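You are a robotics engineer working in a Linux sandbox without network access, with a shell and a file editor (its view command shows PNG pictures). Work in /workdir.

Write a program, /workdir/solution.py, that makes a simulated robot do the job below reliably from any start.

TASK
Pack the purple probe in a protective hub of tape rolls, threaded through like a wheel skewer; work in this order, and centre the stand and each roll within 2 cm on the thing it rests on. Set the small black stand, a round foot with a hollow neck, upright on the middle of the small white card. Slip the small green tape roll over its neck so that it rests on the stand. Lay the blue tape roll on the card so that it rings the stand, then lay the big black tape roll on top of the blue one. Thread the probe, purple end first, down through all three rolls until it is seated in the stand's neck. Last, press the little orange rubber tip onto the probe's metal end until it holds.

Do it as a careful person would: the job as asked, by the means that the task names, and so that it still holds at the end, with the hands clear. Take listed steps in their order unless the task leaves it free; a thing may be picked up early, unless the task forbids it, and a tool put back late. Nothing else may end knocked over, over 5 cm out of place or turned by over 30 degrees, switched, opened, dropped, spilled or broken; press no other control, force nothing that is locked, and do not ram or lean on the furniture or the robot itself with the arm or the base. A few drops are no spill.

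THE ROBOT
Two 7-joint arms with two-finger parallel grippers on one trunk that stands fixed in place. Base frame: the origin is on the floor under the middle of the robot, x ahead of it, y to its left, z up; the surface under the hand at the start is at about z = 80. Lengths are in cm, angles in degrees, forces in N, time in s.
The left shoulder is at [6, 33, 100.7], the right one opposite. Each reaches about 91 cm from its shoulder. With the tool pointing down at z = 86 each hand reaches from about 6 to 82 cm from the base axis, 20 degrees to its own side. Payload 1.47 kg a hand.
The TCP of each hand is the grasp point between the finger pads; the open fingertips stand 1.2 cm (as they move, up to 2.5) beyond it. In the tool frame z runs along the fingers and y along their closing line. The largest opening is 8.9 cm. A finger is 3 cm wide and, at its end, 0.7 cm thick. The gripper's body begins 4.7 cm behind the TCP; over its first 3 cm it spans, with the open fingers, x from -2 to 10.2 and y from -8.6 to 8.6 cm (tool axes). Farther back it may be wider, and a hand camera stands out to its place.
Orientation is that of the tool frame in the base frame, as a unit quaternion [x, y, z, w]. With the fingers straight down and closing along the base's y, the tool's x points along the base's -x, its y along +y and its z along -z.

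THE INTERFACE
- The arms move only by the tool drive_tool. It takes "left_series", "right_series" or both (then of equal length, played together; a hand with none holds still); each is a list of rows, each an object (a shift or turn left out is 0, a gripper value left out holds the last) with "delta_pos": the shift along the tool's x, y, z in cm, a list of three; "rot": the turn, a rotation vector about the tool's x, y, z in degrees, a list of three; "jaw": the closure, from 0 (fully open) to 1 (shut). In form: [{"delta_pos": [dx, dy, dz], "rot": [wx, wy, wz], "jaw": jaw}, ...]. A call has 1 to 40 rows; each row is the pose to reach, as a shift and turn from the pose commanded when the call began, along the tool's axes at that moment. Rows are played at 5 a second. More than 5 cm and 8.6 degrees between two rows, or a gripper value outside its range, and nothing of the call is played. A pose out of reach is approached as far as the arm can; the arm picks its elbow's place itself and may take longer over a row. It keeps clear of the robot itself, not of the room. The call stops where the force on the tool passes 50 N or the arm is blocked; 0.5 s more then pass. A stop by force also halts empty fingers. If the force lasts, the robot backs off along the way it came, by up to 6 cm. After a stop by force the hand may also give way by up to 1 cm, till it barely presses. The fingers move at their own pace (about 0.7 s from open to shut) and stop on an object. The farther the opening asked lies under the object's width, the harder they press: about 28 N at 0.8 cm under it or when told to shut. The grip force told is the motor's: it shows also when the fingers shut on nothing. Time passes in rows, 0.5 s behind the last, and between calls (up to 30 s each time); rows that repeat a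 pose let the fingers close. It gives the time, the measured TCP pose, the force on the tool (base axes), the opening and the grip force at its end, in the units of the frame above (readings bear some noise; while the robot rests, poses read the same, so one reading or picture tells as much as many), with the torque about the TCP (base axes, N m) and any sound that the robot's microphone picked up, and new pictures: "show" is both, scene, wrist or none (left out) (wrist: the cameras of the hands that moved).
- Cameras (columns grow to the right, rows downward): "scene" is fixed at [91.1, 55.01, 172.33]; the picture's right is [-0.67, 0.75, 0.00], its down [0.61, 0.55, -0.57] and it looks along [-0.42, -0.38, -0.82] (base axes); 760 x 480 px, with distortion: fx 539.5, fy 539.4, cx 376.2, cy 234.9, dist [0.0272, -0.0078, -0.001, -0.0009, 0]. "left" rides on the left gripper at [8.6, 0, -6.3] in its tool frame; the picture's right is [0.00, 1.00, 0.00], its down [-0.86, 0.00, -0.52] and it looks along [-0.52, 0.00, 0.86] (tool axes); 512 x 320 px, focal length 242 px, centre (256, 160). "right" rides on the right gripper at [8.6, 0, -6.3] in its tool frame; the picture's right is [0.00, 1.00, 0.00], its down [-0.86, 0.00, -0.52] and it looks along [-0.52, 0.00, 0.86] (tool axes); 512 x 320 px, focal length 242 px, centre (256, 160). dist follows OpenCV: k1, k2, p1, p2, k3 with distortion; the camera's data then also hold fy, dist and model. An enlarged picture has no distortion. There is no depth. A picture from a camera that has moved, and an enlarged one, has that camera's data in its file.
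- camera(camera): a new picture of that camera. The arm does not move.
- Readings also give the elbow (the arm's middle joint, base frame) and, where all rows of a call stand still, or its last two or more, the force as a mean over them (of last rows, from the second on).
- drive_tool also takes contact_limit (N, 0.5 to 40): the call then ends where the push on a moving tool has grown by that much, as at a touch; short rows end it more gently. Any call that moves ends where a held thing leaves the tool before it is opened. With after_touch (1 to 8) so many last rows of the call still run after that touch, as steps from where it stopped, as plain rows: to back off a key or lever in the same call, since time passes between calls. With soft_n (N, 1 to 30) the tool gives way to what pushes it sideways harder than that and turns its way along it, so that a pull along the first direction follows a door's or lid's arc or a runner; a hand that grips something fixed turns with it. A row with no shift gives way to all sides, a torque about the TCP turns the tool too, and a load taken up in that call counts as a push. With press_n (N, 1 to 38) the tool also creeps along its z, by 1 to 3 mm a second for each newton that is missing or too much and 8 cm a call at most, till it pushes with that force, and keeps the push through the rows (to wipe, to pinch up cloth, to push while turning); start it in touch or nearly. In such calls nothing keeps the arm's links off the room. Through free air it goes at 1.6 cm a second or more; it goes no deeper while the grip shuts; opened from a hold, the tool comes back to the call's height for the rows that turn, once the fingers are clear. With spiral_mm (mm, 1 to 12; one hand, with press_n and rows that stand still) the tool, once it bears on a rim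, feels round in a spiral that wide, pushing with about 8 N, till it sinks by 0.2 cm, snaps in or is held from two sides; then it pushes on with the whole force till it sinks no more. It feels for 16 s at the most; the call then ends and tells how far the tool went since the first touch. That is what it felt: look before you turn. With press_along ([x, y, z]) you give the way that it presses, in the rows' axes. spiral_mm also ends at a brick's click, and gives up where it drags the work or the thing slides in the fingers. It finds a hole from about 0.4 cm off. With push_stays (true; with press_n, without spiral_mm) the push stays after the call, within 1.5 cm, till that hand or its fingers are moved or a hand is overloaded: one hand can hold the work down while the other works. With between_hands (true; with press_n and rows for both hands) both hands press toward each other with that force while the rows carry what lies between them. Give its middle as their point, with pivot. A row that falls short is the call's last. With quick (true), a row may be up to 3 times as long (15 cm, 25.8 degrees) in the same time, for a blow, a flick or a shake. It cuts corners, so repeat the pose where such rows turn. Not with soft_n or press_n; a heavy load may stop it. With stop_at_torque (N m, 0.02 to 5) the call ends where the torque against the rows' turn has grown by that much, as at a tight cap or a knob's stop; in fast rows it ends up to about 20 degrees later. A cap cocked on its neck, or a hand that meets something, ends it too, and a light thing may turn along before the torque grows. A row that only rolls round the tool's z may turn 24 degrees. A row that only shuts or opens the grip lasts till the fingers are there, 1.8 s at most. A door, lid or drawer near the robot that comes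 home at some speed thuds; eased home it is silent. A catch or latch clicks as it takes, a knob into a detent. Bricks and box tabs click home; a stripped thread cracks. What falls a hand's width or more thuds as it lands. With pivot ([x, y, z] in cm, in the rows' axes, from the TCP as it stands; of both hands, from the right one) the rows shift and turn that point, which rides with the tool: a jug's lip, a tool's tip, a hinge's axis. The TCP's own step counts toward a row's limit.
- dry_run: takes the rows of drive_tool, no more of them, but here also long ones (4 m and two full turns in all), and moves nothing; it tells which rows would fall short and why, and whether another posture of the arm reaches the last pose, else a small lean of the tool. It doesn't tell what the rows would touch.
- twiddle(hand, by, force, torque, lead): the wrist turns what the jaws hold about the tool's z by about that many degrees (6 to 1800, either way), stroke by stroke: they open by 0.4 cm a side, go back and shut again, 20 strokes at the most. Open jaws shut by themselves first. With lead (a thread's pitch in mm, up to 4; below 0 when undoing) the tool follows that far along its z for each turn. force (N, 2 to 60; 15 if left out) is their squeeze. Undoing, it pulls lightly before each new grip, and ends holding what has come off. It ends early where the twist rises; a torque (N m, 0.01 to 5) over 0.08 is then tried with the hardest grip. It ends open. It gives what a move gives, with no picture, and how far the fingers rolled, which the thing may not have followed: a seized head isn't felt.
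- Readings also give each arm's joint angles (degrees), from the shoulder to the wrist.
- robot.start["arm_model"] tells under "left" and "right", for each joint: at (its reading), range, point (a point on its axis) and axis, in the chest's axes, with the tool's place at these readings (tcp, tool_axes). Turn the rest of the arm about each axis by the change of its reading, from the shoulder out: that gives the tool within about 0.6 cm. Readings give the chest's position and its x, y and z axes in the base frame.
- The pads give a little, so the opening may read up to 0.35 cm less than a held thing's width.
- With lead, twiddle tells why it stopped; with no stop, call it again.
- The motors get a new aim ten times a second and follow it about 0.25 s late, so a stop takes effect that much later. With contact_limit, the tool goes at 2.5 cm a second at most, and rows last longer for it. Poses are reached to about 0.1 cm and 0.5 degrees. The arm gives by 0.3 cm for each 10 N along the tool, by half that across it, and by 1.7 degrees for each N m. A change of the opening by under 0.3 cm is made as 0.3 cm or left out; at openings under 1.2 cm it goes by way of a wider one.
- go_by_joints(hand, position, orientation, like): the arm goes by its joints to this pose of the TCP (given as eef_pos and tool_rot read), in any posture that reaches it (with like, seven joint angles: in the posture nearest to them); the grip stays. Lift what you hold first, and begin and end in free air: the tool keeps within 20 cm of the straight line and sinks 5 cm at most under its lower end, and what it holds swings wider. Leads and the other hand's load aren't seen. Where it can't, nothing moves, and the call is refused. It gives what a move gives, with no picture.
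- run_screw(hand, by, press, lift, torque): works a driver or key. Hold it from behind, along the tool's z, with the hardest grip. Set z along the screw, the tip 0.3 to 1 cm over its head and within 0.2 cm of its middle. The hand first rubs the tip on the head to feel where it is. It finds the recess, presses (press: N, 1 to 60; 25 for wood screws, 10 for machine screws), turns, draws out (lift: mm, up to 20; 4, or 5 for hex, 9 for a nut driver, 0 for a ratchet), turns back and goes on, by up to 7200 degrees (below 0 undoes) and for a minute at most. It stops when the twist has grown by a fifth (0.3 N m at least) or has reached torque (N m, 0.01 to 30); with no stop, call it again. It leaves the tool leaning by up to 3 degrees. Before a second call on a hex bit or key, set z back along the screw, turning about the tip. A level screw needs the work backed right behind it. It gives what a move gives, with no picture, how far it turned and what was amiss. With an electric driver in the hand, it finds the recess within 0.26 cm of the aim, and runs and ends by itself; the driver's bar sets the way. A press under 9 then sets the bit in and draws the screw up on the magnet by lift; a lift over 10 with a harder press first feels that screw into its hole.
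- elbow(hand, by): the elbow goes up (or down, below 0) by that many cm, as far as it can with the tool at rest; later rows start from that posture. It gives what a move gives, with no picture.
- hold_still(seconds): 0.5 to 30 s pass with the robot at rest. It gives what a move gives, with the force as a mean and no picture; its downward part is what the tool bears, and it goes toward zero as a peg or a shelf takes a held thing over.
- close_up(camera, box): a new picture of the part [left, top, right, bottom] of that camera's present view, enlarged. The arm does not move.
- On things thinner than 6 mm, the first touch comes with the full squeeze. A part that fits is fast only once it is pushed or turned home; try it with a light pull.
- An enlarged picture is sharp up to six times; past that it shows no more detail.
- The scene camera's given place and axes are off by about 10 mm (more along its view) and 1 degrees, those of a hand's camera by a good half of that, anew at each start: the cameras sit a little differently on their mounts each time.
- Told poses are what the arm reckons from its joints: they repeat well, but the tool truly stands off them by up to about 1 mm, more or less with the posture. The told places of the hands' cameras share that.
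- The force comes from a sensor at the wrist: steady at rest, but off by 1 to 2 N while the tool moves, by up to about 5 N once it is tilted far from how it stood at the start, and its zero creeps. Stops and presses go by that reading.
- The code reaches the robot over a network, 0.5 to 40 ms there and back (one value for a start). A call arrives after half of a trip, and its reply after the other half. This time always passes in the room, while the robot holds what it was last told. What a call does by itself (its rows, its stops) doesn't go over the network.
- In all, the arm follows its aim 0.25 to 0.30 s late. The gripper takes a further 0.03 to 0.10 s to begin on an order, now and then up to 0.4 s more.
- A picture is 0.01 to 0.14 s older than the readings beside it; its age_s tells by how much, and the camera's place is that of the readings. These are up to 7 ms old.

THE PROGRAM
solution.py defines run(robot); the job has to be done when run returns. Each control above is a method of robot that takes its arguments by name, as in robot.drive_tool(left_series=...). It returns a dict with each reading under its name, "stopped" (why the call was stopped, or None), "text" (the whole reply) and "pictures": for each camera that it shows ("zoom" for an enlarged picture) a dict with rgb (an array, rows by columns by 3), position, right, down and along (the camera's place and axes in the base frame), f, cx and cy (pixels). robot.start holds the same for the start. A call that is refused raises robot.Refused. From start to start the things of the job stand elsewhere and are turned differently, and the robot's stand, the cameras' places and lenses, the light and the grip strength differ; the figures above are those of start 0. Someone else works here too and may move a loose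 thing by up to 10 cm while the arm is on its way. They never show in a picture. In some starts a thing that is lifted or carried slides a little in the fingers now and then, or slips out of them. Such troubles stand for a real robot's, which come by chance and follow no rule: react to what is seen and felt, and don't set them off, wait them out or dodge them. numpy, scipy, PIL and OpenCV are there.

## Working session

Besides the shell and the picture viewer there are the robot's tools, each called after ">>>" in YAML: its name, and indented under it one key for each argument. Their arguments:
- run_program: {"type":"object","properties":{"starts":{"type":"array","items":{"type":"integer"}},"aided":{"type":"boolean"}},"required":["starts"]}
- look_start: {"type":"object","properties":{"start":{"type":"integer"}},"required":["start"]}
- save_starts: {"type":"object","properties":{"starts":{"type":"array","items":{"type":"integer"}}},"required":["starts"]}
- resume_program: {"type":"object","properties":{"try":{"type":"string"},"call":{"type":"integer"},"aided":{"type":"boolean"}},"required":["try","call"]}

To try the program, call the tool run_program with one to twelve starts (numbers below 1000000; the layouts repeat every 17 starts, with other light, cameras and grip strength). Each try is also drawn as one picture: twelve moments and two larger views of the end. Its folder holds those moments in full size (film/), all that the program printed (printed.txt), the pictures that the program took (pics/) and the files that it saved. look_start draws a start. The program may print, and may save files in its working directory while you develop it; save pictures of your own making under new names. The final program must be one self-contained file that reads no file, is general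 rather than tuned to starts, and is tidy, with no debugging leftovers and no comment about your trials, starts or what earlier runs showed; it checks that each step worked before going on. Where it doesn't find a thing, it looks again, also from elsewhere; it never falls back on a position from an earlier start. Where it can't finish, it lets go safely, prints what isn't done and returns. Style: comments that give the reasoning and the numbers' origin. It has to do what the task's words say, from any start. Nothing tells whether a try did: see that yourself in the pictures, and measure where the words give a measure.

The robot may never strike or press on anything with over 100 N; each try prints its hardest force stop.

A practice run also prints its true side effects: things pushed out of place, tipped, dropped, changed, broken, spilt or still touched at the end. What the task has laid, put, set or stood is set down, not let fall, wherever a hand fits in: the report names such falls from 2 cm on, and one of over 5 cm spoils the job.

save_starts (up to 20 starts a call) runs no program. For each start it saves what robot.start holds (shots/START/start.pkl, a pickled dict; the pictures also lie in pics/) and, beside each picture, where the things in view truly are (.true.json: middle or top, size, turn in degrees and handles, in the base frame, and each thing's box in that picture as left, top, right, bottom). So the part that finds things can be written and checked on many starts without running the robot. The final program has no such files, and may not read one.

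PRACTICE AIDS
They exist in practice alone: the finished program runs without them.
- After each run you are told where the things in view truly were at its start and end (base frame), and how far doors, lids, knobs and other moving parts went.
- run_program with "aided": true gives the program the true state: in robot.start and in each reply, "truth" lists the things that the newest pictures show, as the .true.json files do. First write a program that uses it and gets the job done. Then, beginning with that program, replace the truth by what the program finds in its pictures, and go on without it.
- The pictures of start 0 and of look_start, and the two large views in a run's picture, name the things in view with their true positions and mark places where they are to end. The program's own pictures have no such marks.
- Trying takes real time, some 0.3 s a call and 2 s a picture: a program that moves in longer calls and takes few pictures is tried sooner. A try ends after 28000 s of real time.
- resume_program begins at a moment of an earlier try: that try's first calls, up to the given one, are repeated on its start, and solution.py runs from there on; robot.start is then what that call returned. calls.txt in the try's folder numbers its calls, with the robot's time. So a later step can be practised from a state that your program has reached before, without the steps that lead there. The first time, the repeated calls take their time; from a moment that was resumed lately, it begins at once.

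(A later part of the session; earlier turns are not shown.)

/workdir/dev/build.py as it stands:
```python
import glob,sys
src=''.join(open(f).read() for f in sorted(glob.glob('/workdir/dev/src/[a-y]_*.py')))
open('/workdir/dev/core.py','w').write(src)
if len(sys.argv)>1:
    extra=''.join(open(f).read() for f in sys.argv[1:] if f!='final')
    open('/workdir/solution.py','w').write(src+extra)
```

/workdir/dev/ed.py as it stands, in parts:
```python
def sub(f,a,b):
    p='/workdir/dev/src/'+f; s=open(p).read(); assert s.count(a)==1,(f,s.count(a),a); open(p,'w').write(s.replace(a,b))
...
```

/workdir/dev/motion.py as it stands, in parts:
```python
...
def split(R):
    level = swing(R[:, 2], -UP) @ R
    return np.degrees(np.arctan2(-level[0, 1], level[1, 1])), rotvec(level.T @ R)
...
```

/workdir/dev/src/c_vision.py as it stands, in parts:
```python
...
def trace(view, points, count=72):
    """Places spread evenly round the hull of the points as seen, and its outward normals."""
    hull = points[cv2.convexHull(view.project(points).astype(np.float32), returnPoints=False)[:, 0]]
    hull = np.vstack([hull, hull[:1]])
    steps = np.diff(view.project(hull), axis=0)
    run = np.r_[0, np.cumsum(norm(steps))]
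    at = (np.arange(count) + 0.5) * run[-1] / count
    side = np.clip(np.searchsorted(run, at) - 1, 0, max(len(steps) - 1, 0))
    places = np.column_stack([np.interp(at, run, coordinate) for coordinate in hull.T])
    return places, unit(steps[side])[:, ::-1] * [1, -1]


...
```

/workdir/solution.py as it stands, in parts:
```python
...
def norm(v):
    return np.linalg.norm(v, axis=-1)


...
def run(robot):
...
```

```bash
cd /workdir/dev; python3 - <<'EOF'
from ed import *
sub('src/c_vision.py','''    run = np.r_[0, np.cumsum(norm(steps))]
    at = (np.arange(count) + 0.5) * run[-1] / count
    side = np.clip(np.searchsorted(run, at) - 1, 0, max(len(steps) - 1, 0))
    places = np.column_stack([np.interp(at, run, coordinate) for coordinate in hull.T])''','''    arc = np.r_[0, np.cumsum(norm(steps))]
    at = (np.arange(count) + 0.5) * arc[-1] / count
    side = np.clip(np.searchsorted(arc, at) - 1, 0, max(len(steps) - 1, 0))
    places = np.column_stack([np.interp(at, arc, coordinate) for coordinate in hull.T])''') if False else None
EOF
cat ed.py; sed -i 's/^    run = np.r_\[0, np.cumsum(norm(steps))\]/    arc = np.r_[0, np.cumsum(norm(steps))]/; s/(np.arange(count) + 0.5) \* run\[-1\]/(np.arange(count) + 0.5) * arc[-1]/; s/np.searchsorted(run, at)/np.searchsorted(arc, at)/; s/np.interp(at, run, coordinate)/np.interp(at, arc, coordinate)/' src/c_vision.py; grep -n "arc\b" src/c_vision.py; cd ..; python3 dev/build.py final; python3 -c "import solution"; rm -rf __pycache__; md5sum solution.py
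```

```text
def sub(f,a,b):
    p='/workdir/dev/src/'+f; s=open(p).read(); assert s.count(a)==1,(f,s.count(a),a); open(p,'w').write(s.replace(a,b))
def between(f,a,b,new):
    p='/workdir/dev/src/'+f; s=open(p).read(); assert s.count(a)==1,(f,a); i=s.index(a); j=s.index(b,i); open(p,'w').write(s[:i]+new+s[j:])
85:    arc = np.r_[0, np.cumsum(norm(steps))]
86:    at = (np.arange(count) + 0.5) * arc[-1] / count
87:    side = np.clip(np.searchsorted(arc, at) - 1, 0, max(len(steps) - 1, 0))
88:    places = np.column_stack([np.interp(at, arc, coordinate) for coordinate in hull.T])
a48ae8fc6b03521d8e08ebae1acb3a5d  solution.py
```

>>> run_program:
  starts: [130,131,132,133,134,135,136,137,138,139,140,141]

```text
start 130: the program ran to its end; ended at 350 s after 173 calls; force stops 0; side effects: none; picture: runs/045_start130/film.png
truly, at the start (base frame, cm): probe stand middle [65.4, 11.2, 82.7], turned 25.0 degrees; test log card middle [49.3, 12.9, 80.0], turned 113.0 degrees; insulating tape middle [51.7, 27.4, 80.9], turned 19.0 degrees; masking tape middle [54.6, 41.7, 81.2], turned -151.0 degrees; duct tape middle [43.0, -26.0, 82.4], turned -174.0 degrees; touch probe middle [45.6, -15.0, 80.8], turned -90.0 degrees; probe stand well top [65.4, 11.2, 80.8], turned 25.0 degrees; rubber tip middle [63.0, -7.0, 81.1], turned -90.0 degrees; plus jog button middle [69.2, 32.3, 85.6], slid to -0.0 (shut 0.0, open 0.4); minus jog button middle [69.2, 36.3, 85.6], slid to -0.0 (shut 0.0, open 0.4)
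truly, at the end (base frame, cm): probe stand middle [49.7, 12.8, 82.8], turned 28.0 degrees; test log card middle [49.3, 12.9, 80.0], turned 113.0 degrees; insulating tape middle [50.1, 12.9, 82.3], turned 31.0 degrees; masking tape middle [49.5, 13.0, 81.3], turned -143.0 degrees; duct tape middle [50.2, 13.3, 85.0], turned 176.0 degrees; touch probe middle [49.8, 13.0, 87.3], turned -59.0 degrees; rubber tip middle [49.8, 13.0, 93.8], turned -84.0 degrees
truly, parts that move: plus jog button slides from 0 (shut) to 4 (open) mm: -0 at the start, -0 to -0 on the way, -0 at the end; minus jog button slides from 0 (shut) to 4 (open) mm: -0 at the start, -0 to -0 on the way, -0 at the end; stop knob slides from 0 (shut) to 8 (open) mm: 0 at the start, 0 to 0 on the way, 0 at the end; sweep button slides from 0 (shut) to 4 (open) mm: -0 at the start, -0 to -0 on the way, -0 at the end; turntable turns from 0 (shut) to 90 (open) degrees: 90 at the start, 90 to 90 on the way, 90 at the end; force plate slides from 0 (shut) to 0 (open) mm: -0 at the start, -0 to -0 on the way, -0 at the end; angle dial turns from -120 (shut) to 120 (open) degrees: 120 at the start, 120 to 120 on the way, 120 at the end; home button slides from 0 (shut) to 4 (open) mm: -0 at the start, -0 to -0 on the way, -0 at the end
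set the stand on the card: done
slip the green roll over its neck: done
lay the blue roll round the stand: done
lay the black roll on the blue one: done
seat the probe in the neck: done
press the rubber tip onto the probe: done
All steps are done.

start 131: the program ran to its end; ended at 358 s after 180 calls; force stops 0; side effects: none; picture: runs/045_start131/film.png
truly, at the start (base frame, cm): probe stand middle [67.3, 3.0, 82.7], turned -66.0 degrees; test log card middle [49.8, 12.8, 80.0], turned -133.0 degrees; insulating tape middle [65.0, 15.6, 80.9], turned -104.0 degrees; masking tape middle [53.7, 50.0, 81.2], turned 68.0 degrees; duct tape middle [54.4, -41.6, 82.4], turned -105.0 degrees; touch probe middle [50.6, -15.0, 80.8], turned -90.0 degrees; probe stand well top [67.3, 3.0, 80.8], turned -66.0 degrees; rubber tip middle [68.0, -7.0, 81.1], turned -90.0 degrees; meter switch middle [76.3, -21.7, 85.7], turned to 60.0 degrees (shut 0.0, open 60.0); log button middle [73.7, -28.5, 85.2], slid to -0.0 (shut 0.0, open 0.4); tare button middle [77.5, -26.3, 85.2], slid to -0.0 (shut 0.0, open 0.4); clear button middle [77.5, -30.7, 85.2], slid to -0.0 (shut 0.0, open 0.4); unit dial middle [76.3, -35.3, 85.7], turned to -40.0 degrees (shut -40.0, open 40.0); plus jog button middle [74.2, 32.3, 85.6], slid to -0.0 (shut 0.0, open 0.4); minus jog button middle [74.2, 36.3, 85.6], slid to -0.0 (shut 0.0, open 0.4); turntable middle [90.4, 5.0, 90.9], turned to 90.0 degrees (shut 0.0, open 90.0)
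truly, at the end (base frame, cm): probe stand middle [49.9, 12.8, 82.8], turned -68.0 degrees; test log card middle [49.8, 12.8, 80.0], turned -133.0 degrees; insulating tape middle [50.1, 12.9, 82.3], turned -104.0 degrees; masking tape middle [49.8, 12.4, 81.3], turned 64.0 degrees; duct tape middle [49.9, 12.9, 85.0], turned -96.0 degrees; touch probe middle [49.8, 12.6, 87.3], turned -57.0 degrees; probe stand well top [49.9, 12.8, 80.9], turned -68.0 degrees; rubber tip middle [49.8, 12.6, 93.8], turned -86.0 degrees
truly, parts that move: meter switch turns from 0 (shut) to 60 (open) degrees: 60 at the start, 60 to 60 on the way, 60 at the end; log button slides from 0 (shut) to 4 (open) mm: -0 at the start, -0 to -0 on the way, -0 at the end; tare button slides from 0 (shut) to 4 (open) mm: -0 at the start, -0 to -0 on the way, -0 at the end; clear button slides from 0 (shut) to 4 (open) mm: -0 at the start, -0 to -0 on the way, -0 at the end; unit dial turns from -40 (shut) to 40 (open) degrees: -40 at the start, -40 to -40 on the way, -40 at the end; plus jog button slides from 0 (shut) to 4 (open) mm: -0 at the start, -0 to -0 on the way, -0 at the end; minus jog button slides from 0 (shut) to 4 (open) mm: -0 at the start, -0 to -0 on the way, -0 at the end; turntable turns from 0 (shut) to 90 (open) degrees: 90 at the start, 90 to 90 on the way, 90 at the end
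set the stand on the card: done
slip the green roll over its neck: done
the blue roll slipped out of the fingers; trying again
lay the blue roll round the stand: done
lay the black roll on the blue one: done
seat the probe in the neck: done
press the rubber tip onto the probe: done
All steps are done.

start 132: the program ran to its end; ended at 343 s after 173 calls; force stops 0; side effects: none; picture: runs/045_start132/film.png
truly, at the start (base frame, cm): probe stand middle [71.5, -0.3, 82.7], turned 135.0 degrees; test log card middle [53.0, -4.8, 80.0], turned 51.0 degrees; insulating tape middle [57.2, 11.3, 80.9], turned -84.0 degrees; masking tape middle [57.5, 42.7, 81.2], turned 77.0 degrees; duct tape middle [56.7, -39.1, 82.4], turned -18.0 degrees; touch probe middle [45.6, -20.0, 80.8], turned -90.0 degrees; probe stand well top [71.5, -0.3, 80.8], turned 135.0 degrees; plus jog button middle [69.2, 27.3, 85.6], slid to -0.0 (shut 0.0, open 0.4); minus jog button middle [69.2, 31.3, 85.6], slid to -0.0 (shut 0.0, open 0.4); stop knob middle [74.3, 24.9, 87.9], slid to 0.0 (shut 0.0, open 0.8); rubber tip middle [63.0, -12.0, 81.1], turned -90.0 degrees; sweep button middle [69.2, 35.7, 85.6], slid to -0.0 (shut 0.0, open 0.4); home button middle [69.2, 39.7, 85.6], slid to -0.0 (shut 0.0, open 0.4); speed dial middle [73.9, 37.3, 86.1], turned to 40.0 degrees (shut -40.0, open 40.0); go button middle [69.2, 43.7, 85.6], slid to -0.0 (shut 0.0, open 0.4); angle dial middle [78.1, 30.7, 86.1], turned to 120.0 degrees (shut -120.0, open 120.0)
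truly, at the end (base frame, cm): probe stand middle [53.2, -5.0, 82.8], turned 133.0 degrees; test log card middle [53.0, -4.8, 80.0], turned 51.0 degrees; insulating tape middle [53.2, -5.0, 82.3], turned -90.0 degrees; masking tape middle [53.1, -5.1, 81.3], turned 82.0 degrees; duct tape middle [53.2, -4.8, 85.0], turned -16.0 degrees; touch probe middle [53.1, -5.0, 87.3], turned -42.0 degrees
truly, parts that move: plus jog button slides from 0 (shut) to 4 (open) mm: -0 at the start, -0 to -0 on the way, -0 at the end; minus jog button slides from 0 (shut) to 4 (open) mm: -0 at the start, -0 to -0 on the way, -0 at the end; stop knob slides from 0 (shut) to 8 (open) mm: 0 at the start, 0 to 0 on the way, 0 at the end; sweep button slides from 0 (shut) to 4 (open) mm: -0 at the start, -0 to -0 on the way, -0 at the end; home button slides from 0 (shut) to 4 (open) mm: -0 at the start, -0 to -0 on the way, -0 at the end; speed dial turns from -40 (shut) to 40 (open) degrees: 40 at the start, 40 to 40 on the way, 40 at the end; go button slides from 0 (shut) to 4 (open) mm: -0 at the start, -0 to -0 on the way, -0 at the end; angle dial turns from -120 (shut) to 120 (open) degrees: 120 at the start, 120 to 120 on the way, 120 at the end
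set the stand on the card: done
slip the green roll over its neck: done
lay the blue roll round the stand: done
lay the black roll on the blue one: done
seat the probe in the neck: done
press the rubber tip onto the probe: done
All steps are done.

start 133: the program ran to its end; ended at 407 s after 204 calls; force stops 0; side effects: none; picture: runs/045_start133/film.png
truly, at the start (base frame, cm): probe stand middle [70.4, 4.5, 82.7], turned -111.0 degrees; test log card middle [47.1, 4.8, 80.0], turned 170.0 degrees; insulating tape middle [57.9, 17.4, 80.9], turned -24.0 degrees; masking tape middle [54.3, 32.1, 81.2], turned -44.0 degrees; duct tape middle [52.1, -36.7, 82.4], turned 45.0 degrees; touch probe middle [45.6, -15.0, 80.8], turned -90.0 degrees; probe stand well top [70.4, 4.5, 80.8], turned -111.0 degrees; plus jog button middle [69.2, 32.3, 85.6], slid to -0.0 (shut 0.0, open 0.4); rubber tip middle [63.0, -7.0, 81.1], turned -90.0 degrees; minus jog button middle [69.2, 36.3, 85.6], slid to -0.0 (shut 0.0, open 0.4); stop knob middle [74.3, 29.9, 87.9], slid to 0.0 (shut 0.0, open 0.8); meter switch middle [71.3, -21.7, 85.7], turned to 60.0 degrees (shut 0.0, open 60.0); log button middle [68.7, -28.5, 85.2], slid to -0.0 (shut 0.0, open 0.4); home button middle [69.2, 44.7, 85.6], slid to -0.0 (shut 0.0, open 0.4)
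truly, at the end (base frame, cm): probe stand middle [47.3, 4.7, 82.8], turned -113.0 degrees; test log card middle [47.1, 4.8, 80.0], turned 170.0 degrees; insulating tape middle [47.3, 4.7, 82.3], turned -30.0 degrees; masking tape middle [47.0, 5.0, 81.3], turned -42.0 degrees; duct tape middle [47.0, 5.2, 85.0], turned 50.0 degrees; touch probe middle [47.4, 4.8, 87.3], turned 109.0 degrees
truly, parts that move: plus jog button slides from 0 (shut) to 4 (open) mm: -0 at the start, -0 to -0 on the way, -0 at the end; minus jog button slides from 0 (shut) to 4 (open) mm: -0 at the start, -0 to -0 on the way, -0 at the end; stop knob slides from 0 (shut) to 8 (open) mm: 0 at the start, 0 to 0 on the way, 0 at the end; meter switch turns from 0 (shut) to 60 (open) degrees: 60 at the start, 60 to 60 on the way, 60 at the end; log button slides from 0 (shut) to 4 (open) mm: -0 at the start, -0 to -0 on the way, -0 at the end; home button slides from 0 (shut) to 4 (open) mm: -0 at the start, -0 to -0 on the way, -0 at the end; turntable turns from 0 (shut) to 90 (open) degrees: 90 at the start, 90 to 90 on the way, 90 at the end; force plate slides from 0 (shut) to 0 (open) mm: -0 at the start, -0 to -0 on the way, -0 at the end
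set the stand on the card: done
slip the green roll over its neck: done
lay the blue roll round the stand: done
lay the black roll on the blue one: done
the probe slipped out of the fingers; trying again
seat the probe in the neck: done
press the rubber tip onto the probe: done
All steps are done.

start 134: the program ran to its end; ended at 102 s after 65 calls; force stops 0; side effects: none; picture: runs/045_start134/film.png
truly, at the start (base frame, cm): probe stand middle [76.4, 7.5, 82.7], turned 11.0 degrees; test log card middle [50.7, 18.1, 80.0], turned 47.0 degrees; insulating tape middle [48.9, 3.0, 80.9], turned 66.0 degrees; masking tape middle [58.4, 36.5, 81.2], turned -29.0 degrees; duct tape middle [59.9, -44.7, 82.4], turned -157.0 degrees; touch probe middle [50.6, -15.0, 80.8], turned -90.0 degrees; probe stand well top [76.4, 7.5, 80.8], turned 11.0 degrees; rubber tip middle [68.0, -7.0, 81.1], turned -90.0 degrees; plus jog button middle [74.2, 32.3, 85.6], slid to -0.0 (shut 0.0, open 0.4); minus jog button middle [74.2, 36.3, 85.6], slid to -0.0 (shut 0.0, open 0.4); stop knob middle [79.3, 29.9, 87.9], slid to 0.0 (shut 0.0, open 0.8)
truly, at the end (base frame, cm): probe stand middle [76.4, 7.5, 82.7], turned 11.0 degrees; test log card middle [50.7, 18.1, 80.0], turned 47.0 degrees; insulating tape middle [48.9, 3.0, 80.9], turned 66.0 degrees; masking tape middle [58.4, 36.5, 81.2], turned -29.0 degrees; duct tape middle [59.9, -44.7, 82.4], turned -157.0 degrees; touch probe middle [50.6, -15.0, 80.8], turned -90.0 degrees; probe stand well top [76.4, 7.5, 80.8], turned 11.0 degrees
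truly, parts that move: plus jog button slides from 0 (shut) to 4 (open) mm: -0 at the start, -0 to -0 on the way, -0 at the end; minus jog button slides from 0 (shut) to 4 (open) mm: -0 at the start, -0 to -0 on the way, -0 at the end; stop knob slides from 0 (shut) to 8 (open) mm: 0 at the start, 0 to 0 on the way, 0 at the end; angle dial turns from -120 (shut) to 120 (open) degrees: 120 at the start, 120 to 120 on the way, 120 at the end; turntable turns from 0 (shut) to 90 (open) degrees: 90 at the start, 90 to 90 on the way, 90 at the end; sweep button slides from 0 (shut) to 4 (open) mm: -0 at the start, -0 to -0 on the way, -0 at the end; home button slides from 0 (shut) to 4 (open) mm: -0 at the start, -0 to -0 on the way, -0 at the end; speed dial turns from -40 (shut) to 40 (open) degrees: 40 at the start, 40 to 40 on the way, 40 at the end
Stopped: the left camera could not be calibrated.
Not done: set the stand on the card; slip the green roll over its neck; lay the blue roll round the stand; lay the black roll on the blue one; seat the probe in the neck; press the rubber tip onto the probe.

start 135: the program ran to its end; ended at 333 s after 168 calls; force stops 0; side effects: none; picture: runs/045_start135/film.png
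truly, at the start (base frame, cm): probe stand middle [75.1, 5.5, 82.7], turned -130.0 degrees; test log card middle [54.2, 17.6, 80.0], turned -113.0 degrees; insulating tape middle [64.6, 42.5, 80.9], turned 93.0 degrees; masking tape middle [68.7, 19.9, 81.2], turned 75.0 degrees; duct tape middle [53.0, -44.6, 82.4], turned 162.0 degrees; touch probe middle [50.6, -10.0, 80.8], turned -90.0 degrees; probe stand well top [75.1, 5.5, 80.8], turned -130.0 degrees; rubber tip middle [68.0, -2.0, 81.1], turned -90.0 degrees; plus jog button middle [74.2, 37.3, 85.6], slid to -0.0 (shut 0.0, open 0.4)
truly, at the end (base frame, cm): probe stand middle [54.4, 17.6, 82.8], turned -120.0 degrees; test log card middle [54.2, 17.6, 80.0], turned -113.0 degrees; insulating tape middle [54.6, 17.7, 82.3], turned 37.0 degrees; masking tape middle [54.1, 17.6, 81.3], turned 74.0 degrees; duct tape middle [54.3, 17.6, 85.0], turned 166.0 degrees; touch probe middle [54.4, 17.4, 87.3], turned -151.0 degrees; probe stand well top [54.4, 17.6, 80.9], turned -120.0 degrees; rubber tip middle [54.4, 17.4, 93.8], turned -39.0 degrees
truly, parts that move: plus jog button slides from 0 (shut) to 4 (open) mm: -0 at the start, -0 to -0 on the way, -0 at the end; stop knob slides from 0 (shut) to 8 (open) mm: 0 at the start, 0 to 0 on the way, 0 at the end; minus jog button slides from 0 (shut) to 4 (open) mm: -0 at the start, -0 to -0 on the way, -0 at the end; sweep button slides from 0 (shut) to 4 (open) mm: -0 at the start, -0 to -0 on the way, -0 at the end; angle dial turns from -120 (shut) to 120 (open) degrees: 120 at the start, 120 to 120 on the way, 120 at the end; turntable turns from 0 (shut) to 90 (open) degrees: 90 at the start, 90 to 90 on the way, 90 at the end; force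 plate slides from 0 (shut) to 0 (open) mm: -0 at the start, -0 to -0 on the way, -0 at the end; home button slides from 0 (shut) to 4 (open) mm: -0 at the start, -0 to -0 on the way, -0 at the end
set the stand on the card: done
slip the green roll over its neck: done
lay the blue roll round the stand: done
lay the black roll on the blue one: done
seat the probe in the neck: done
press the rubber tip onto the probe: done
All steps are done.

start 136: the program ran to its end; ended at 383 s after 189 calls; force stops 0; side effects: none; picture: runs/045_start136/film.png
truly, at the start (base frame, cm): probe stand middle [69.8, 9.5, 82.7], turned -131.0 degrees; test log card middle [55.7, 7.7, 80.0], turned 77.0 degrees; insulating tape middle [49.7, 24.5, 80.9], turned 8.0 degrees; masking tape middle [60.2, 51.9, 81.2], turned -163.0 degrees; duct tape middle [45.9, -38.3, 82.4], turned 57.0 degrees; touch probe middle [45.6, -10.0, 80.8], turned -90.0 degrees; probe stand well top [69.8, 9.5, 80.8], turned -131.0 degrees; plus jog button middle [69.2, 37.3, 85.6], slid to -0.0 (shut 0.0, open 0.4); rubber tip middle [63.0, -2.0, 81.1], turned -90.0 degrees; minus jog button middle [69.2, 41.3, 85.6], slid to -0.0 (shut 0.0, open 0.4); stop knob middle [74.3, 34.9, 87.9], slid to 0.0 (shut 0.0, open 0.8); sweep button middle [69.2, 45.7, 85.6], slid to -0.0 (shut 0.0, open 0.4); meter switch middle [71.3, -16.7, 85.7], turned to 60.0 degrees (shut 0.0, open 60.0); log button middle [68.7, -23.5, 85.2], slid to -0.0 (shut 0.0, open 0.4); home button middle [69.2, 49.7, 85.6], slid to -0.0 (shut 0.0, open 0.4); tare button middle [72.5, -21.3, 85.2], slid to -0.0 (shut 0.0, open 0.4)
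truly, at the end (base frame, cm): probe stand middle [56.2, 7.8, 82.8], turned -130.0 degrees; test log card middle [55.7, 7.7, 80.0], turned 77.0 degrees; insulating tape middle [56.3, 7.8, 82.3], turned 11.0 degrees; masking tape middle [55.8, 8.0, 81.3], turned -167.0 degrees; duct tape middle [56.1, 7.8, 85.0], turned 60.0 degrees; touch probe middle [56.3, 8.0, 87.3], turned -149.0 degrees
truly, parts that move: plus jog button slides from 0 (shut) to 4 (open) mm: -0 at the start, -0 to -0 on the way, -0 at the end; minus jog button slides from 0 (shut) to 4 (open) mm: -0 at the start, -0 to -0 on the way, -0 at the end; stop knob slides from 0 (shut) to 8 (open) mm: 0 at the start, 0 to 0 on the way, 0 at the end; sweep button slides from 0 (shut) to 4 (open) mm: -0 at the start, -0 to -0 on the way, -0 at the end; meter switch turns from 0 (shut) to 60 (open) degrees: 60 at the start, 60 to 60 on the way, 60 at the end; log button slides from 0 (shut) to 4 (open) mm: -0 at the start, -0 to -0 on the way, -0 at the end; home button slides from 0 (shut) to 4 (open) mm: -0 at the start, -0 to -0 on the way, -0 at the end; tare button slides from 0 (shut) to 4 (open) mm: -0 at the start, -0 to -0 on the way, -0 at the end
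set the stand on the card: done
slip the green roll over its neck: done
lay the blue roll round the stand: done
lay the black roll on the blue one: done
seat the probe in the neck: done
press the rubber tip onto the probe: done
All steps are done.

start 137: the program ran to its end; ended at 328 s after 164 calls; force stops 0; side effects: none; picture: runs/045_start137/film.png
truly, at the start (base frame, cm): probe stand middle [57.3, 3.0, 82.7], turned -107.0 degrees; test log card middle [47.8, -10.4, 80.0], turned 159.0 degrees; insulating tape middle [38.9, 8.6, 80.9], turned -64.0 degrees; masking tape middle [51.0, 20.3, 81.2], turned 100.0 degrees; duct tape middle [49.0, -53.9, 82.4], turned -165.0 degrees; touch probe middle [40.6, -20.0, 80.8], turned -90.0 degrees; probe stand well top [57.3, 3.0, 80.8], turned -107.0 degrees; rubber tip middle [58.0, -12.0, 81.1], turned -90.0 degrees; meter switch middle [66.3, -26.7, 85.7], turned to 60.0 degrees (shut 0.0, open 60.0); log button middle [63.7, -33.5, 85.2], slid to -0.0 (shut 0.0, open 0.4); tare button middle [67.5, -31.3, 85.2], slid to -0.0 (shut 0.0, open 0.4); clear button middle [67.5, -35.7, 85.2], slid to -0.0 (shut 0.0, open 0.4); unit dial middle [66.3, -40.3, 85.7], turned to -40.0 degrees (shut -40.0, open 40.0); plus jog button middle [64.2, 27.3, 85.6], slid to -0.0 (shut 0.0, open 0.4); minus jog button middle [64.2, 31.3, 85.6], slid to -0.0 (shut 0.0, open 0.4); stop knob middle [69.3, 24.9, 87.9], slid to 0.0 (shut 0.0, open 0.8)
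truly, at the end (base frame, cm): probe stand middle [47.8, -10.4, 82.8], turned -113.0 degrees; test log card middle [47.8, -10.4, 80.0], turned 159.0 degrees; insulating tape middle [48.0, -10.4, 82.3], turned -66.0 degrees; masking tape middle [47.5, -10.6, 81.3], turned 101.0 degrees; duct tape middle [47.6, -10.3, 85.0], turned -162.0 degrees; touch probe middle [47.8, -10.5, 87.3], turned -28.0 degrees; probe stand well top [47.8, -10.4, 80.9], turned -113.0 degrees; go button middle [64.2, 43.7, 85.6], slid to -0.0 (shut 0.0, open 0.4); home button middle [64.2, 39.7, 85.6], slid to -0.0 (shut 0.0, open 0.4); sweep button middle [64.2, 35.7, 85.6], slid to -0.0 (shut 0.0, open 0.4); 20 g test weight middle [64.0, -51.3, 81.9], turned -90.0 degrees; 50 g test weight middle [64.0, -54.1, 82.2], turned -90.0 degrees; log button middle [63.7, -33.5, 85.2], slid to -0.0 (shut 0.0, open 0.4); unit dial middle [66.3, -40.3, 85.7], turned to -40.0 degrees (shut -40.0, open 40.0); 100 g test weight middle [64.0, -57.5, 82.6], turned -90.0 degrees; rubber tip middle [47.8, -10.5, 93.8], turned -85.0 degrees
truly, parts that move: meter switch turns from 0 (shut) to 60 (open) degrees: 60 at the start, 60 to 60 on the way, 60 at the end; log button slides from 0 (shut) to 4 (open) mm: -0 at the start, -0 to -0 on the way, -0 at the end; tare button slides from 0 (shut) to 4 (open) mm: -0 at the start, -0 to -0 on the way, -0 at the end; clear button slides from 0 (shut) to 4 (open) mm: -0 at the start, -0 to -0 on the way, -0 at the end; unit dial turns from -40 (shut) to 40 (open) degrees: -40 at the start, -40 to -40 on the way, -40 at the end; plus jog button slides from 0 (shut) to 4 (open) mm: -0 at the start, -0 to -0 on the way, -0 at the end; minus jog button slides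 from 0 (shut) to 4 (open) mm: -0 at the start, -0 to -0 on the way, -0 at the end; stop knob slides from 0 (shut) to 8 (open) mm: 0 at the start, 0 to 0 on the way, 0 at the end
set the stand on the card: done
slip the green roll over its neck: done
lay the blue roll round the stand: done
lay the black roll on the blue one: done
seat the probe in the neck: done
press the rubber tip onto the probe: done
All steps are done.

start 138: the program ran to its end; ended at 348 s after 179 calls; force stops 0; side effects: none; picture: runs/045_start138/film.png
truly, at the start (base frame, cm): probe stand middle [72.5, 26.5, 82.8], turned 88.0 degrees; test log card middle [44.8, 9.5, 80.0], turned -179.0 degrees; insulating tape middle [62.5, 11.2, 80.9], turned -23.0 degrees; masking tape middle [49.4, 27.8, 81.2], turned 111.0 degrees; duct tape middle [45.7, -44.0, 82.4], turned -84.0 degrees; touch probe middle [45.6, -10.0, 80.8], turned -90.0 degrees; probe stand well top [72.6, 26.4, 80.9], turned 88.0 degrees; rubber tip middle [63.0, -2.0, 81.1], turned -90.0 degrees; meter switch middle [71.3, -16.7, 85.7], turned to 60.0 degrees (shut 0.0, open 60.0); log button middle [68.7, -23.5, 85.2], slid to -0.0 (shut 0.0, open 0.4); tare button middle [72.5, -21.3, 85.2], slid to -0.0 (shut 0.0, open 0.4); clear button middle [72.5, -25.7, 85.2], slid to -0.0 (shut 0.0, open 0.4); unit dial middle [71.3, -30.3, 85.7], turned to -40.0 degrees (shut -40.0, open 40.0); 20 g test weight middle [69.0, -41.3, 81.9], turned -90.0 degrees
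truly, at the end (base frame, cm): probe stand middle [45.1, 9.5, 82.8], turned 88.0 degrees; test log card middle [44.8, 9.5, 80.0], turned -179.0 degrees; insulating tape middle [45.4, 9.3, 82.3], turned -28.0 degrees; masking tape middle [44.8, 9.5, 81.3], turned 109.0 degrees; duct tape middle [45.1, 9.5, 85.0], turned -93.0 degrees; touch probe middle [45.0, 9.6, 87.3], turned -121.0 degrees; probe stand well top [45.1, 9.5, 80.9], turned 88.0 degrees; rubber tip middle [45.0, 9.6, 93.8], turned -92.0 degrees
truly, parts that move: meter switch turns from 0 (shut) to 60 (open) degrees: 60 at the start, 60 to 60 on the way, 60 at the end; log button slides from 0 (shut) to 4 (open) mm: -0 at the start, -0 to -0 on the way, -0 at the end; tare button slides from 0 (shut) to 4 (open) mm: -0 at the start, -0 to -0 on the way, -0 at the end; clear button slides from 0 (shut) to 4 (open) mm: -0 at the start, -0 to -0 on the way, -0 at the end; unit dial turns from -40 (shut) to 40 (open) degrees: -40 at the start, -40 to -40 on the way, -40 at the end; stop knob slides from 0 (shut) to 8 (open) mm: 0 at the start, 0 to 0 on the way, 0 at the end; plus jog button slides from 0 (shut) to 4 (open) mm: -0 at the start, -0 to -0 on the way, -0 at the end; minus jog button slides from 0 (shut) to 4 (open) mm: -0 at the start, -0 to -0 on the way, -0 at the end
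set the stand on the card: done
slip the green roll over its neck: done
lay the blue roll round the stand: done
lay the black roll on the blue one: done
seat the probe in the neck: done
press the rubber tip onto the probe: done
All steps are done.

start 139: the program ran to its end; ended at 376 s after 189 calls; force stops 0; side effects: none; picture: runs/045_start139/film.png
truly, at the start (base frame, cm): probe stand middle [61.9, 7.3, 82.7], turned 26.0 degrees; test log card middle [39.9, -3.5, 80.0], turned 28.0 degrees; insulating tape middle [38.7, 9.3, 80.9], turned 133.0 degrees; masking tape middle [54.2, 35.9, 81.2], turned 4.0 degrees; duct tape middle [43.7, -39.3, 82.4], turned -167.0 degrees; touch probe middle [40.6, -15.0, 80.8], turned -90.0 degrees; probe stand well top [61.9, 7.3, 80.8], turned 26.0 degrees; rubber tip middle [58.0, -7.0, 81.1], turned -90.0 degrees; meter switch middle [66.3, -21.7, 85.7], turned to 60.0 degrees (shut 0.0, open 60.0); log button middle [63.7, -28.5, 85.2], slid to -0.0 (shut 0.0, open 0.4); tare button middle [67.5, -26.3, 85.2], slid to -0.0 (shut 0.0, open 0.4); clear button middle [67.5, -30.7, 85.2], slid to -0.0 (shut 0.0, open 0.4); plus jog button middle [64.2, 32.3, 85.6], slid to -0.0 (shut 0.0, open 0.4); unit dial middle [66.3, -35.3, 85.7], turned to -40.0 degrees (shut -40.0, open 40.0); minus jog button middle [64.2, 36.3, 85.6], slid to -0.0 (shut 0.0, open 0.4); stop knob middle [69.3, 29.9, 87.9], slid to 0.0 (shut 0.0, open 0.8)
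truly, at the end (base frame, cm): probe stand middle [40.1, -3.6, 82.8], turned 32.0 degrees; test log card middle [39.9, -3.5, 80.0], turned 28.0 degrees; insulating tape middle [40.3, -3.8, 82.3], turned 141.0 degrees; masking tape middle [39.8, -3.6, 81.3], turned 3.0 degrees; duct tape middle [40.7, -3.6, 85.0], turned -161.0 degrees; touch probe middle [39.9, -3.7, 87.3], turned -65.0 degrees; go button middle [64.2, 48.7, 85.6], slid to -0.0 (shut 0.0, open 0.4); home button middle [64.2, 44.7, 85.6], slid to -0.0 (shut 0.0, open 0.4); sweep button middle [64.2, 40.7, 85.6], slid to -0.0 (shut 0.0, open 0.4); minus jog button middle [64.2, 36.3, 85.6], slid to -0.0 (shut 0.0, open 0.4); 20 g test weight middle [64.0, -46.3, 81.9], turned -90.0 degrees; 200 g test weight middle [64.0, -56.5, 83.1], turned -90.0 degrees; weight block middle [64.0, -51.9, 80.8], turned -90.0 degrees; plus jog button middle [64.2, 32.3, 85.6], slid to -0.0 (shut 0.0, open 0.4); unit dial middle [66.3, -35.3, 85.7], turned to -40.0 degrees (shut -40.0, open 40.0); drive switch middle [68.9, 48.3, 86.1], turned to 60.0 degrees (shut 0.0, open 60.0)
truly, parts that move: meter switch turns from 0 (shut) to 60 (open) degrees: 60 at the start, 60 to 60 on the way, 60 at the end; log button slides from 0 (shut) to 4 (open) mm: -0 at the start, -0 to -0 on the way, -0 at the end; tare button slides from 0 (shut) to 4 (open) mm: -0 at the start, -0 to -0 on the way, -0 at the end; clear button slides from 0 (shut) to 4 (open) mm: -0 at the start, -0 to -0 on the way, -0 at the end; plus jog button slides from 0 (shut) to 4 (open) mm: -0 at the start, -0 to -0 on the way, -0 at the end; unit dial turns from -40 (shut) to 40 (open) degrees: -40 at the start, -40 to -40 on the way, -40 at the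 end; minus jog button slides from 0 (shut) to 4 (open) mm: -0 at the start, -0 to -0 on the way, -0 at the end; stop knob slides from 0 (shut) to 8 (open) mm: 0 at the start, 0 to 0 on the way, 0 at the end
set the stand on the card: done
slip the green roll over its neck: done
lay the blue roll round the stand: done
lay the black roll on the blue one: done
seat the probe in the neck: done
press the rubber tip onto the probe: done
All steps are done.

start 140: the program ran to its end; ended at 769 s after 338 calls; force stops 0; side effects: none; picture: runs/045_start140/film.png
truly, at the start (base frame, cm): probe stand middle [63.0, 12.7, 82.7], turned -66.0 degrees; test log card middle [46.6, 4.4, 80.0], turned 107.0 degrees; insulating tape middle [55.6, 28.4, 80.9], turned -40.0 degrees; masking tape middle [49.6, 43.9, 81.2], turned -132.0 degrees; duct tape middle [48.5, -19.3, 82.4], turned -82.0 degrees; touch probe middle [40.6, -10.0, 80.8], turned -90.0 degrees; probe stand well top [63.0, 12.7, 80.8], turned -66.0 degrees; rubber tip middle [58.0, -2.0, 81.1], turned -90.0 degrees; meter switch middle [66.3, -16.7, 85.7], turned to 60.0 degrees (shut 0.0, open 60.0); plus jog button middle [64.2, 37.3, 85.6], slid to -0.0 (shut 0.0, open 0.4); log button middle [63.7, -23.5, 85.2], slid to -0.0 (shut 0.0, open 0.4); stop knob middle [69.3, 34.9, 87.9], slid to 0.0 (shut 0.0, open 0.8); minus jog button middle [64.2, 41.3, 85.6], slid to -0.0 (shut 0.0, open 0.4); tare button middle [67.5, -21.3, 85.2], slid to -0.0 (shut 0.0, open 0.4); sweep button middle [64.2, 45.7, 85.6], slid to -0.0 (shut 0.0, open 0.4); clear button middle [67.5, -25.7, 85.2], slid to -0.0 (shut 0.0, open 0.4)
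truly, at the end (base frame, cm): probe stand middle [46.6, 4.5, 82.8], turned -78.0 degrees; test log card middle [46.5, 4.5, 80.0], turned 108.0 degrees; insulating tape middle [46.6, 4.9, 82.3], turned -46.0 degrees; masking tape middle [46.6, 4.2, 81.3], turned -128.0 degrees; duct tape middle [46.9, 4.7, 85.0], turned -79.0 degrees; touch probe middle [46.6, 4.3, 87.3], turned 72.0 degrees; home button middle [64.2, 49.7, 85.6], slid to -0.0 (shut 0.0, open 0.4); sweep button middle [64.2, 45.7, 85.6], slid to -0.0 (shut 0.0, open 0.4); go button middle [64.2, 53.7, 85.6], slid to -0.0 (shut 0.0, open 0.4); minus jog button middle [64.2, 41.3, 85.6], slid to -0.0 (shut 0.0, open 0.4); plus jog button middle [64.2, 37.3, 85.6], slid to -0.0 (shut 0.0, open 0.4); 200 g test weight middle [64.0, -51.5, 83.1], turned -90.0 degrees; 100 g test weight middle [64.0, -47.5, 82.6], turned -90.0 degrees; 50 g test weight middle [64.0, -44.1, 82.2], turned -90.0 degrees; 20 g test weight middle [64.0, -41.3, 81.9], turned -90.0 degrees; 500 g test weight middle [63.5, -60.0, 83.1], turned -90.0 degrees
truly, parts that move: meter switch turns from 0 (shut) to 60 (open) degrees: 60 at the start, 60 to 60 on the way, 60 at the end; plus jog button slides from 0 (shut) to 4 (open) mm: -0 at the start, -0 to -0 on the way, -0 at the end; log button slides from 0 (shut) to 4 (open) mm: -0 at the start, -0 to -0 on the way, -0 at the end; stop knob slides from 0 (shut) to 8 (open) mm: 0 at the start, 0 to 0 on the way, 0 at the end; minus jog button slides from 0 (shut) to 4 (open) mm: -0 at the start, -0 to -0 on the way, -0 at the end; tare button slides from 0 (shut) to 4 (open) mm: -0 at the start, -0 to -0 on the way, -0 at the end; sweep button slides from 0 (shut) to 4 (open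) mm: -0 at the start, -0 to -0 on the way, -0 at the end; clear button slides from 0 (shut) to 4 (open) mm: -0 at the start, -0 to -0 on the way, -0 at the end
set the stand on the card: done
slip the green roll over its neck: done
the stand is not where it was; trying again
the left hand did not get where it should; trying again
the stand slipped out of the fingers; trying again
set the stand on the card: done
slip the green roll over its neck: done
lay the blue roll round the stand: done
lay the black roll on the blue one: done
the probe slipped out of the fingers; trying again
seat the probe in the neck: done
press the rubber tip onto the probe: done
All steps are done.

start 141: the program ran to its end; ended at 339 s after 169 calls; force stops 0; side effects: none; picture: runs/045_start141/film.png
truly, at the start (base frame, cm): probe stand middle [69.5, -1.4, 82.7], turned 80.0 degrees; test log card middle [51.6, 3.2, 80.0], turned -73.0 degrees; insulating tape middle [62.0, 26.2, 80.9], turned 18.0 degrees; masking tape middle [47.5, 18.0, 81.2], turned -102.0 degrees; duct tape middle [47.7, -31.5, 82.4], turned -128.0 degrees; touch probe middle [45.6, -20.0, 80.8], turned -90.0 degrees; probe stand well top [69.5, -1.4, 80.8], turned 80.0 degrees; rubber tip middle [63.0, -12.0, 81.1], turned -90.0 degrees; meter switch middle [71.3, -26.7, 85.7], turned to 60.0 degrees (shut 0.0, open 60.0); log button middle [68.7, -33.5, 85.2], slid to -0.0 (shut 0.0, open 0.4); tare button middle [72.5, -31.3, 85.2], slid to -0.0 (shut 0.0, open 0.4); clear button middle [72.5, -35.7, 85.2], slid to -0.0 (shut 0.0, open 0.4); unit dial middle [71.3, -40.3, 85.7], turned to -40.0 degrees (shut -40.0, open 40.0); plus jog button middle [69.2, 27.3, 85.6],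 slid to -0.0 (shut 0.0, open 0.4)
truly, at the end (base frame, cm): probe stand middle [51.6, 3.2, 82.8], turned 82.0 degrees; test log card middle [51.6, 3.2, 80.0], turned -73.0 degrees; insulating tape middle [51.8, 3.1, 82.3], turned 30.0 degrees; masking tape middle [51.3, 3.4, 81.3], turned -96.0 degrees; duct tape middle [51.7, 3.4, 85.0], turned -132.0 degrees; touch probe middle [51.6, 3.1, 87.3], turned -42.0 degrees; probe stand well top [51.6, 3.2, 80.9], turned 82.0 degrees
truly, parts that move: meter switch turns from 0 (shut) to 60 (open) degrees: 60 at the start, 60 to 60 on the way, 60 at the end; log button slides from 0 (shut) to 4 (open) mm: -0 at the start, -0 to -0 on the way, -0 at the end; tare button slides from 0 (shut) to 4 (open) mm: -0 at the start, -0 to -0 on the way, -0 at the end; clear button slides from 0 (shut) to 4 (open) mm: -0 at the start, -0 to -0 on the way, -0 at the end; unit dial turns from -40 (shut) to 40 (open) degrees: -40 at the start, -40 to -40 on the way, -40 at the end; plus jog button slides from 0 (shut) to 4 (open) mm: -0 at the start, -0 to -0 on the way, -0 at the end; stop knob slides from 0 (shut) to 8 (open) mm: 0 at the start, 0 to 0 on the way, 0 at the end; minus jog button slides from 0 (shut) to 4 (open) mm: -0 at the start, -0 to -0 on the way, -0 at the end
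set the stand on the card: done
slip the green roll over its neck: done
lay the blue roll round the stand: done
lay the black roll on the blue one: done
seat the probe in the neck: done
press the rubber tip onto the probe: done
All steps are done.
```

```bash
cd /workdir; cat runs/045_start134/calls.txt | tr '\n' ';'; ls runs/045_start134/pics | grep png | tr '\n' ' '; python3 - <<'EOF'
import glob,cv2,numpy as np
fs=sorted(glob.glob('/workdir/runs/045_start134/pics/*.png'))
ims=[]
for f in fs[:30]:
    im=cv2.resize(cv2.imread(f),(320,200),interpolation=cv2.INTER_AREA); cv2.putText(im,f.split('/')[-1],(3,14),0,0.45,(0,255,255),1); ims.append(im)
while len(ims)%5: ims.append(ims[0]*0)
cv2.imwrite('/workdir/pics/a.png',np.vstack([np.hstack(ims[i:i+5]) for i in range(0,len(ims),5)]))
EOF
```

```text
1 0.1 s camera;2 0.1 s camera;3 2.6 s go_by_joints;4 8.9 s drive_tool;5 8.9 s camera;6 9.0 s camera;7 9.2 s close_up;8 14.3 s drive_tool;9 14.3 s camera;10 16.6 s drive_tool;11 16.6 s camera;12 18.5 s drive_tool;13 18.5 s camera;14 22.6 s drive_tool;15 22.6 s camera;16 25.1 s drive_tool;17 27.7 s go_by_joints;18 30.1 s drive_tool;19 30.1 s camera;20 32.0 s drive_tool;21 32.0 s camera;22 34.3 s drive_tool;23 34.3 s camera;24 38.1 s drive_tool;25 38.1 s camera;26 38.4 s close_up;27 43.4 s drive_tool;28 43.4 s camera;29 45.7 s drive_tool;30 45.7 s camera;31 47.6 s drive_tool;32 47.6 s camera;33 51.7 s drive_tool;34 51.7 s camera;35 55.9 s drive_tool;36 55.9 s camera;37 57.8 s drive_tool;38 57.8 s camera;39 60.1 s drive_tool;40 62.5 s go_by_joints;41 63.6 s drive_tool;42 63.6 s camera;43 67.3 s drive_tool;44 67.3 s camera;45 67.6 s close_up;46 72.6 s drive_tool;47 72.6 s camera;48 74.9 s drive_tool;49 74.9 s camera;50 77.2 s drive_tool;51 79.3 s go_by_joints;52 81.7 s drive_tool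;53 81.7 s camera;54 85.8 s drive_tool;55 85.8 s camera;56 89.9 s drive_tool;57 89.9 s camera;58 91.9 s drive_tool;59 91.9 s camera;60 94.2 s drive_tool;61 94.2 s camera;62 98.0 s drive_tool;63 98.0 s camera;64 98.2 s close_up;65 102.3 s go_by_joints;000_left.png 000_right.png 000_scene.png 001_left.png 002_right.png 006_left.png 007_left.png 008_zoom.png 011_left.png 013_left.png 015_left.png 018_left.png 023_left.png 025_left.png 028_left.png 030_left.png 031_zoom.png 034_left.png 036_left.png 038_left.png 041_left.png 043_left.png 046_left.png 051_left.png 053_left.png 054_zoom.png 057_left.png 059_left.png 064_left.png 067_left.png 069_left.png 072_left.png 074_left.png 077_left.png 078_zoom.png 
```

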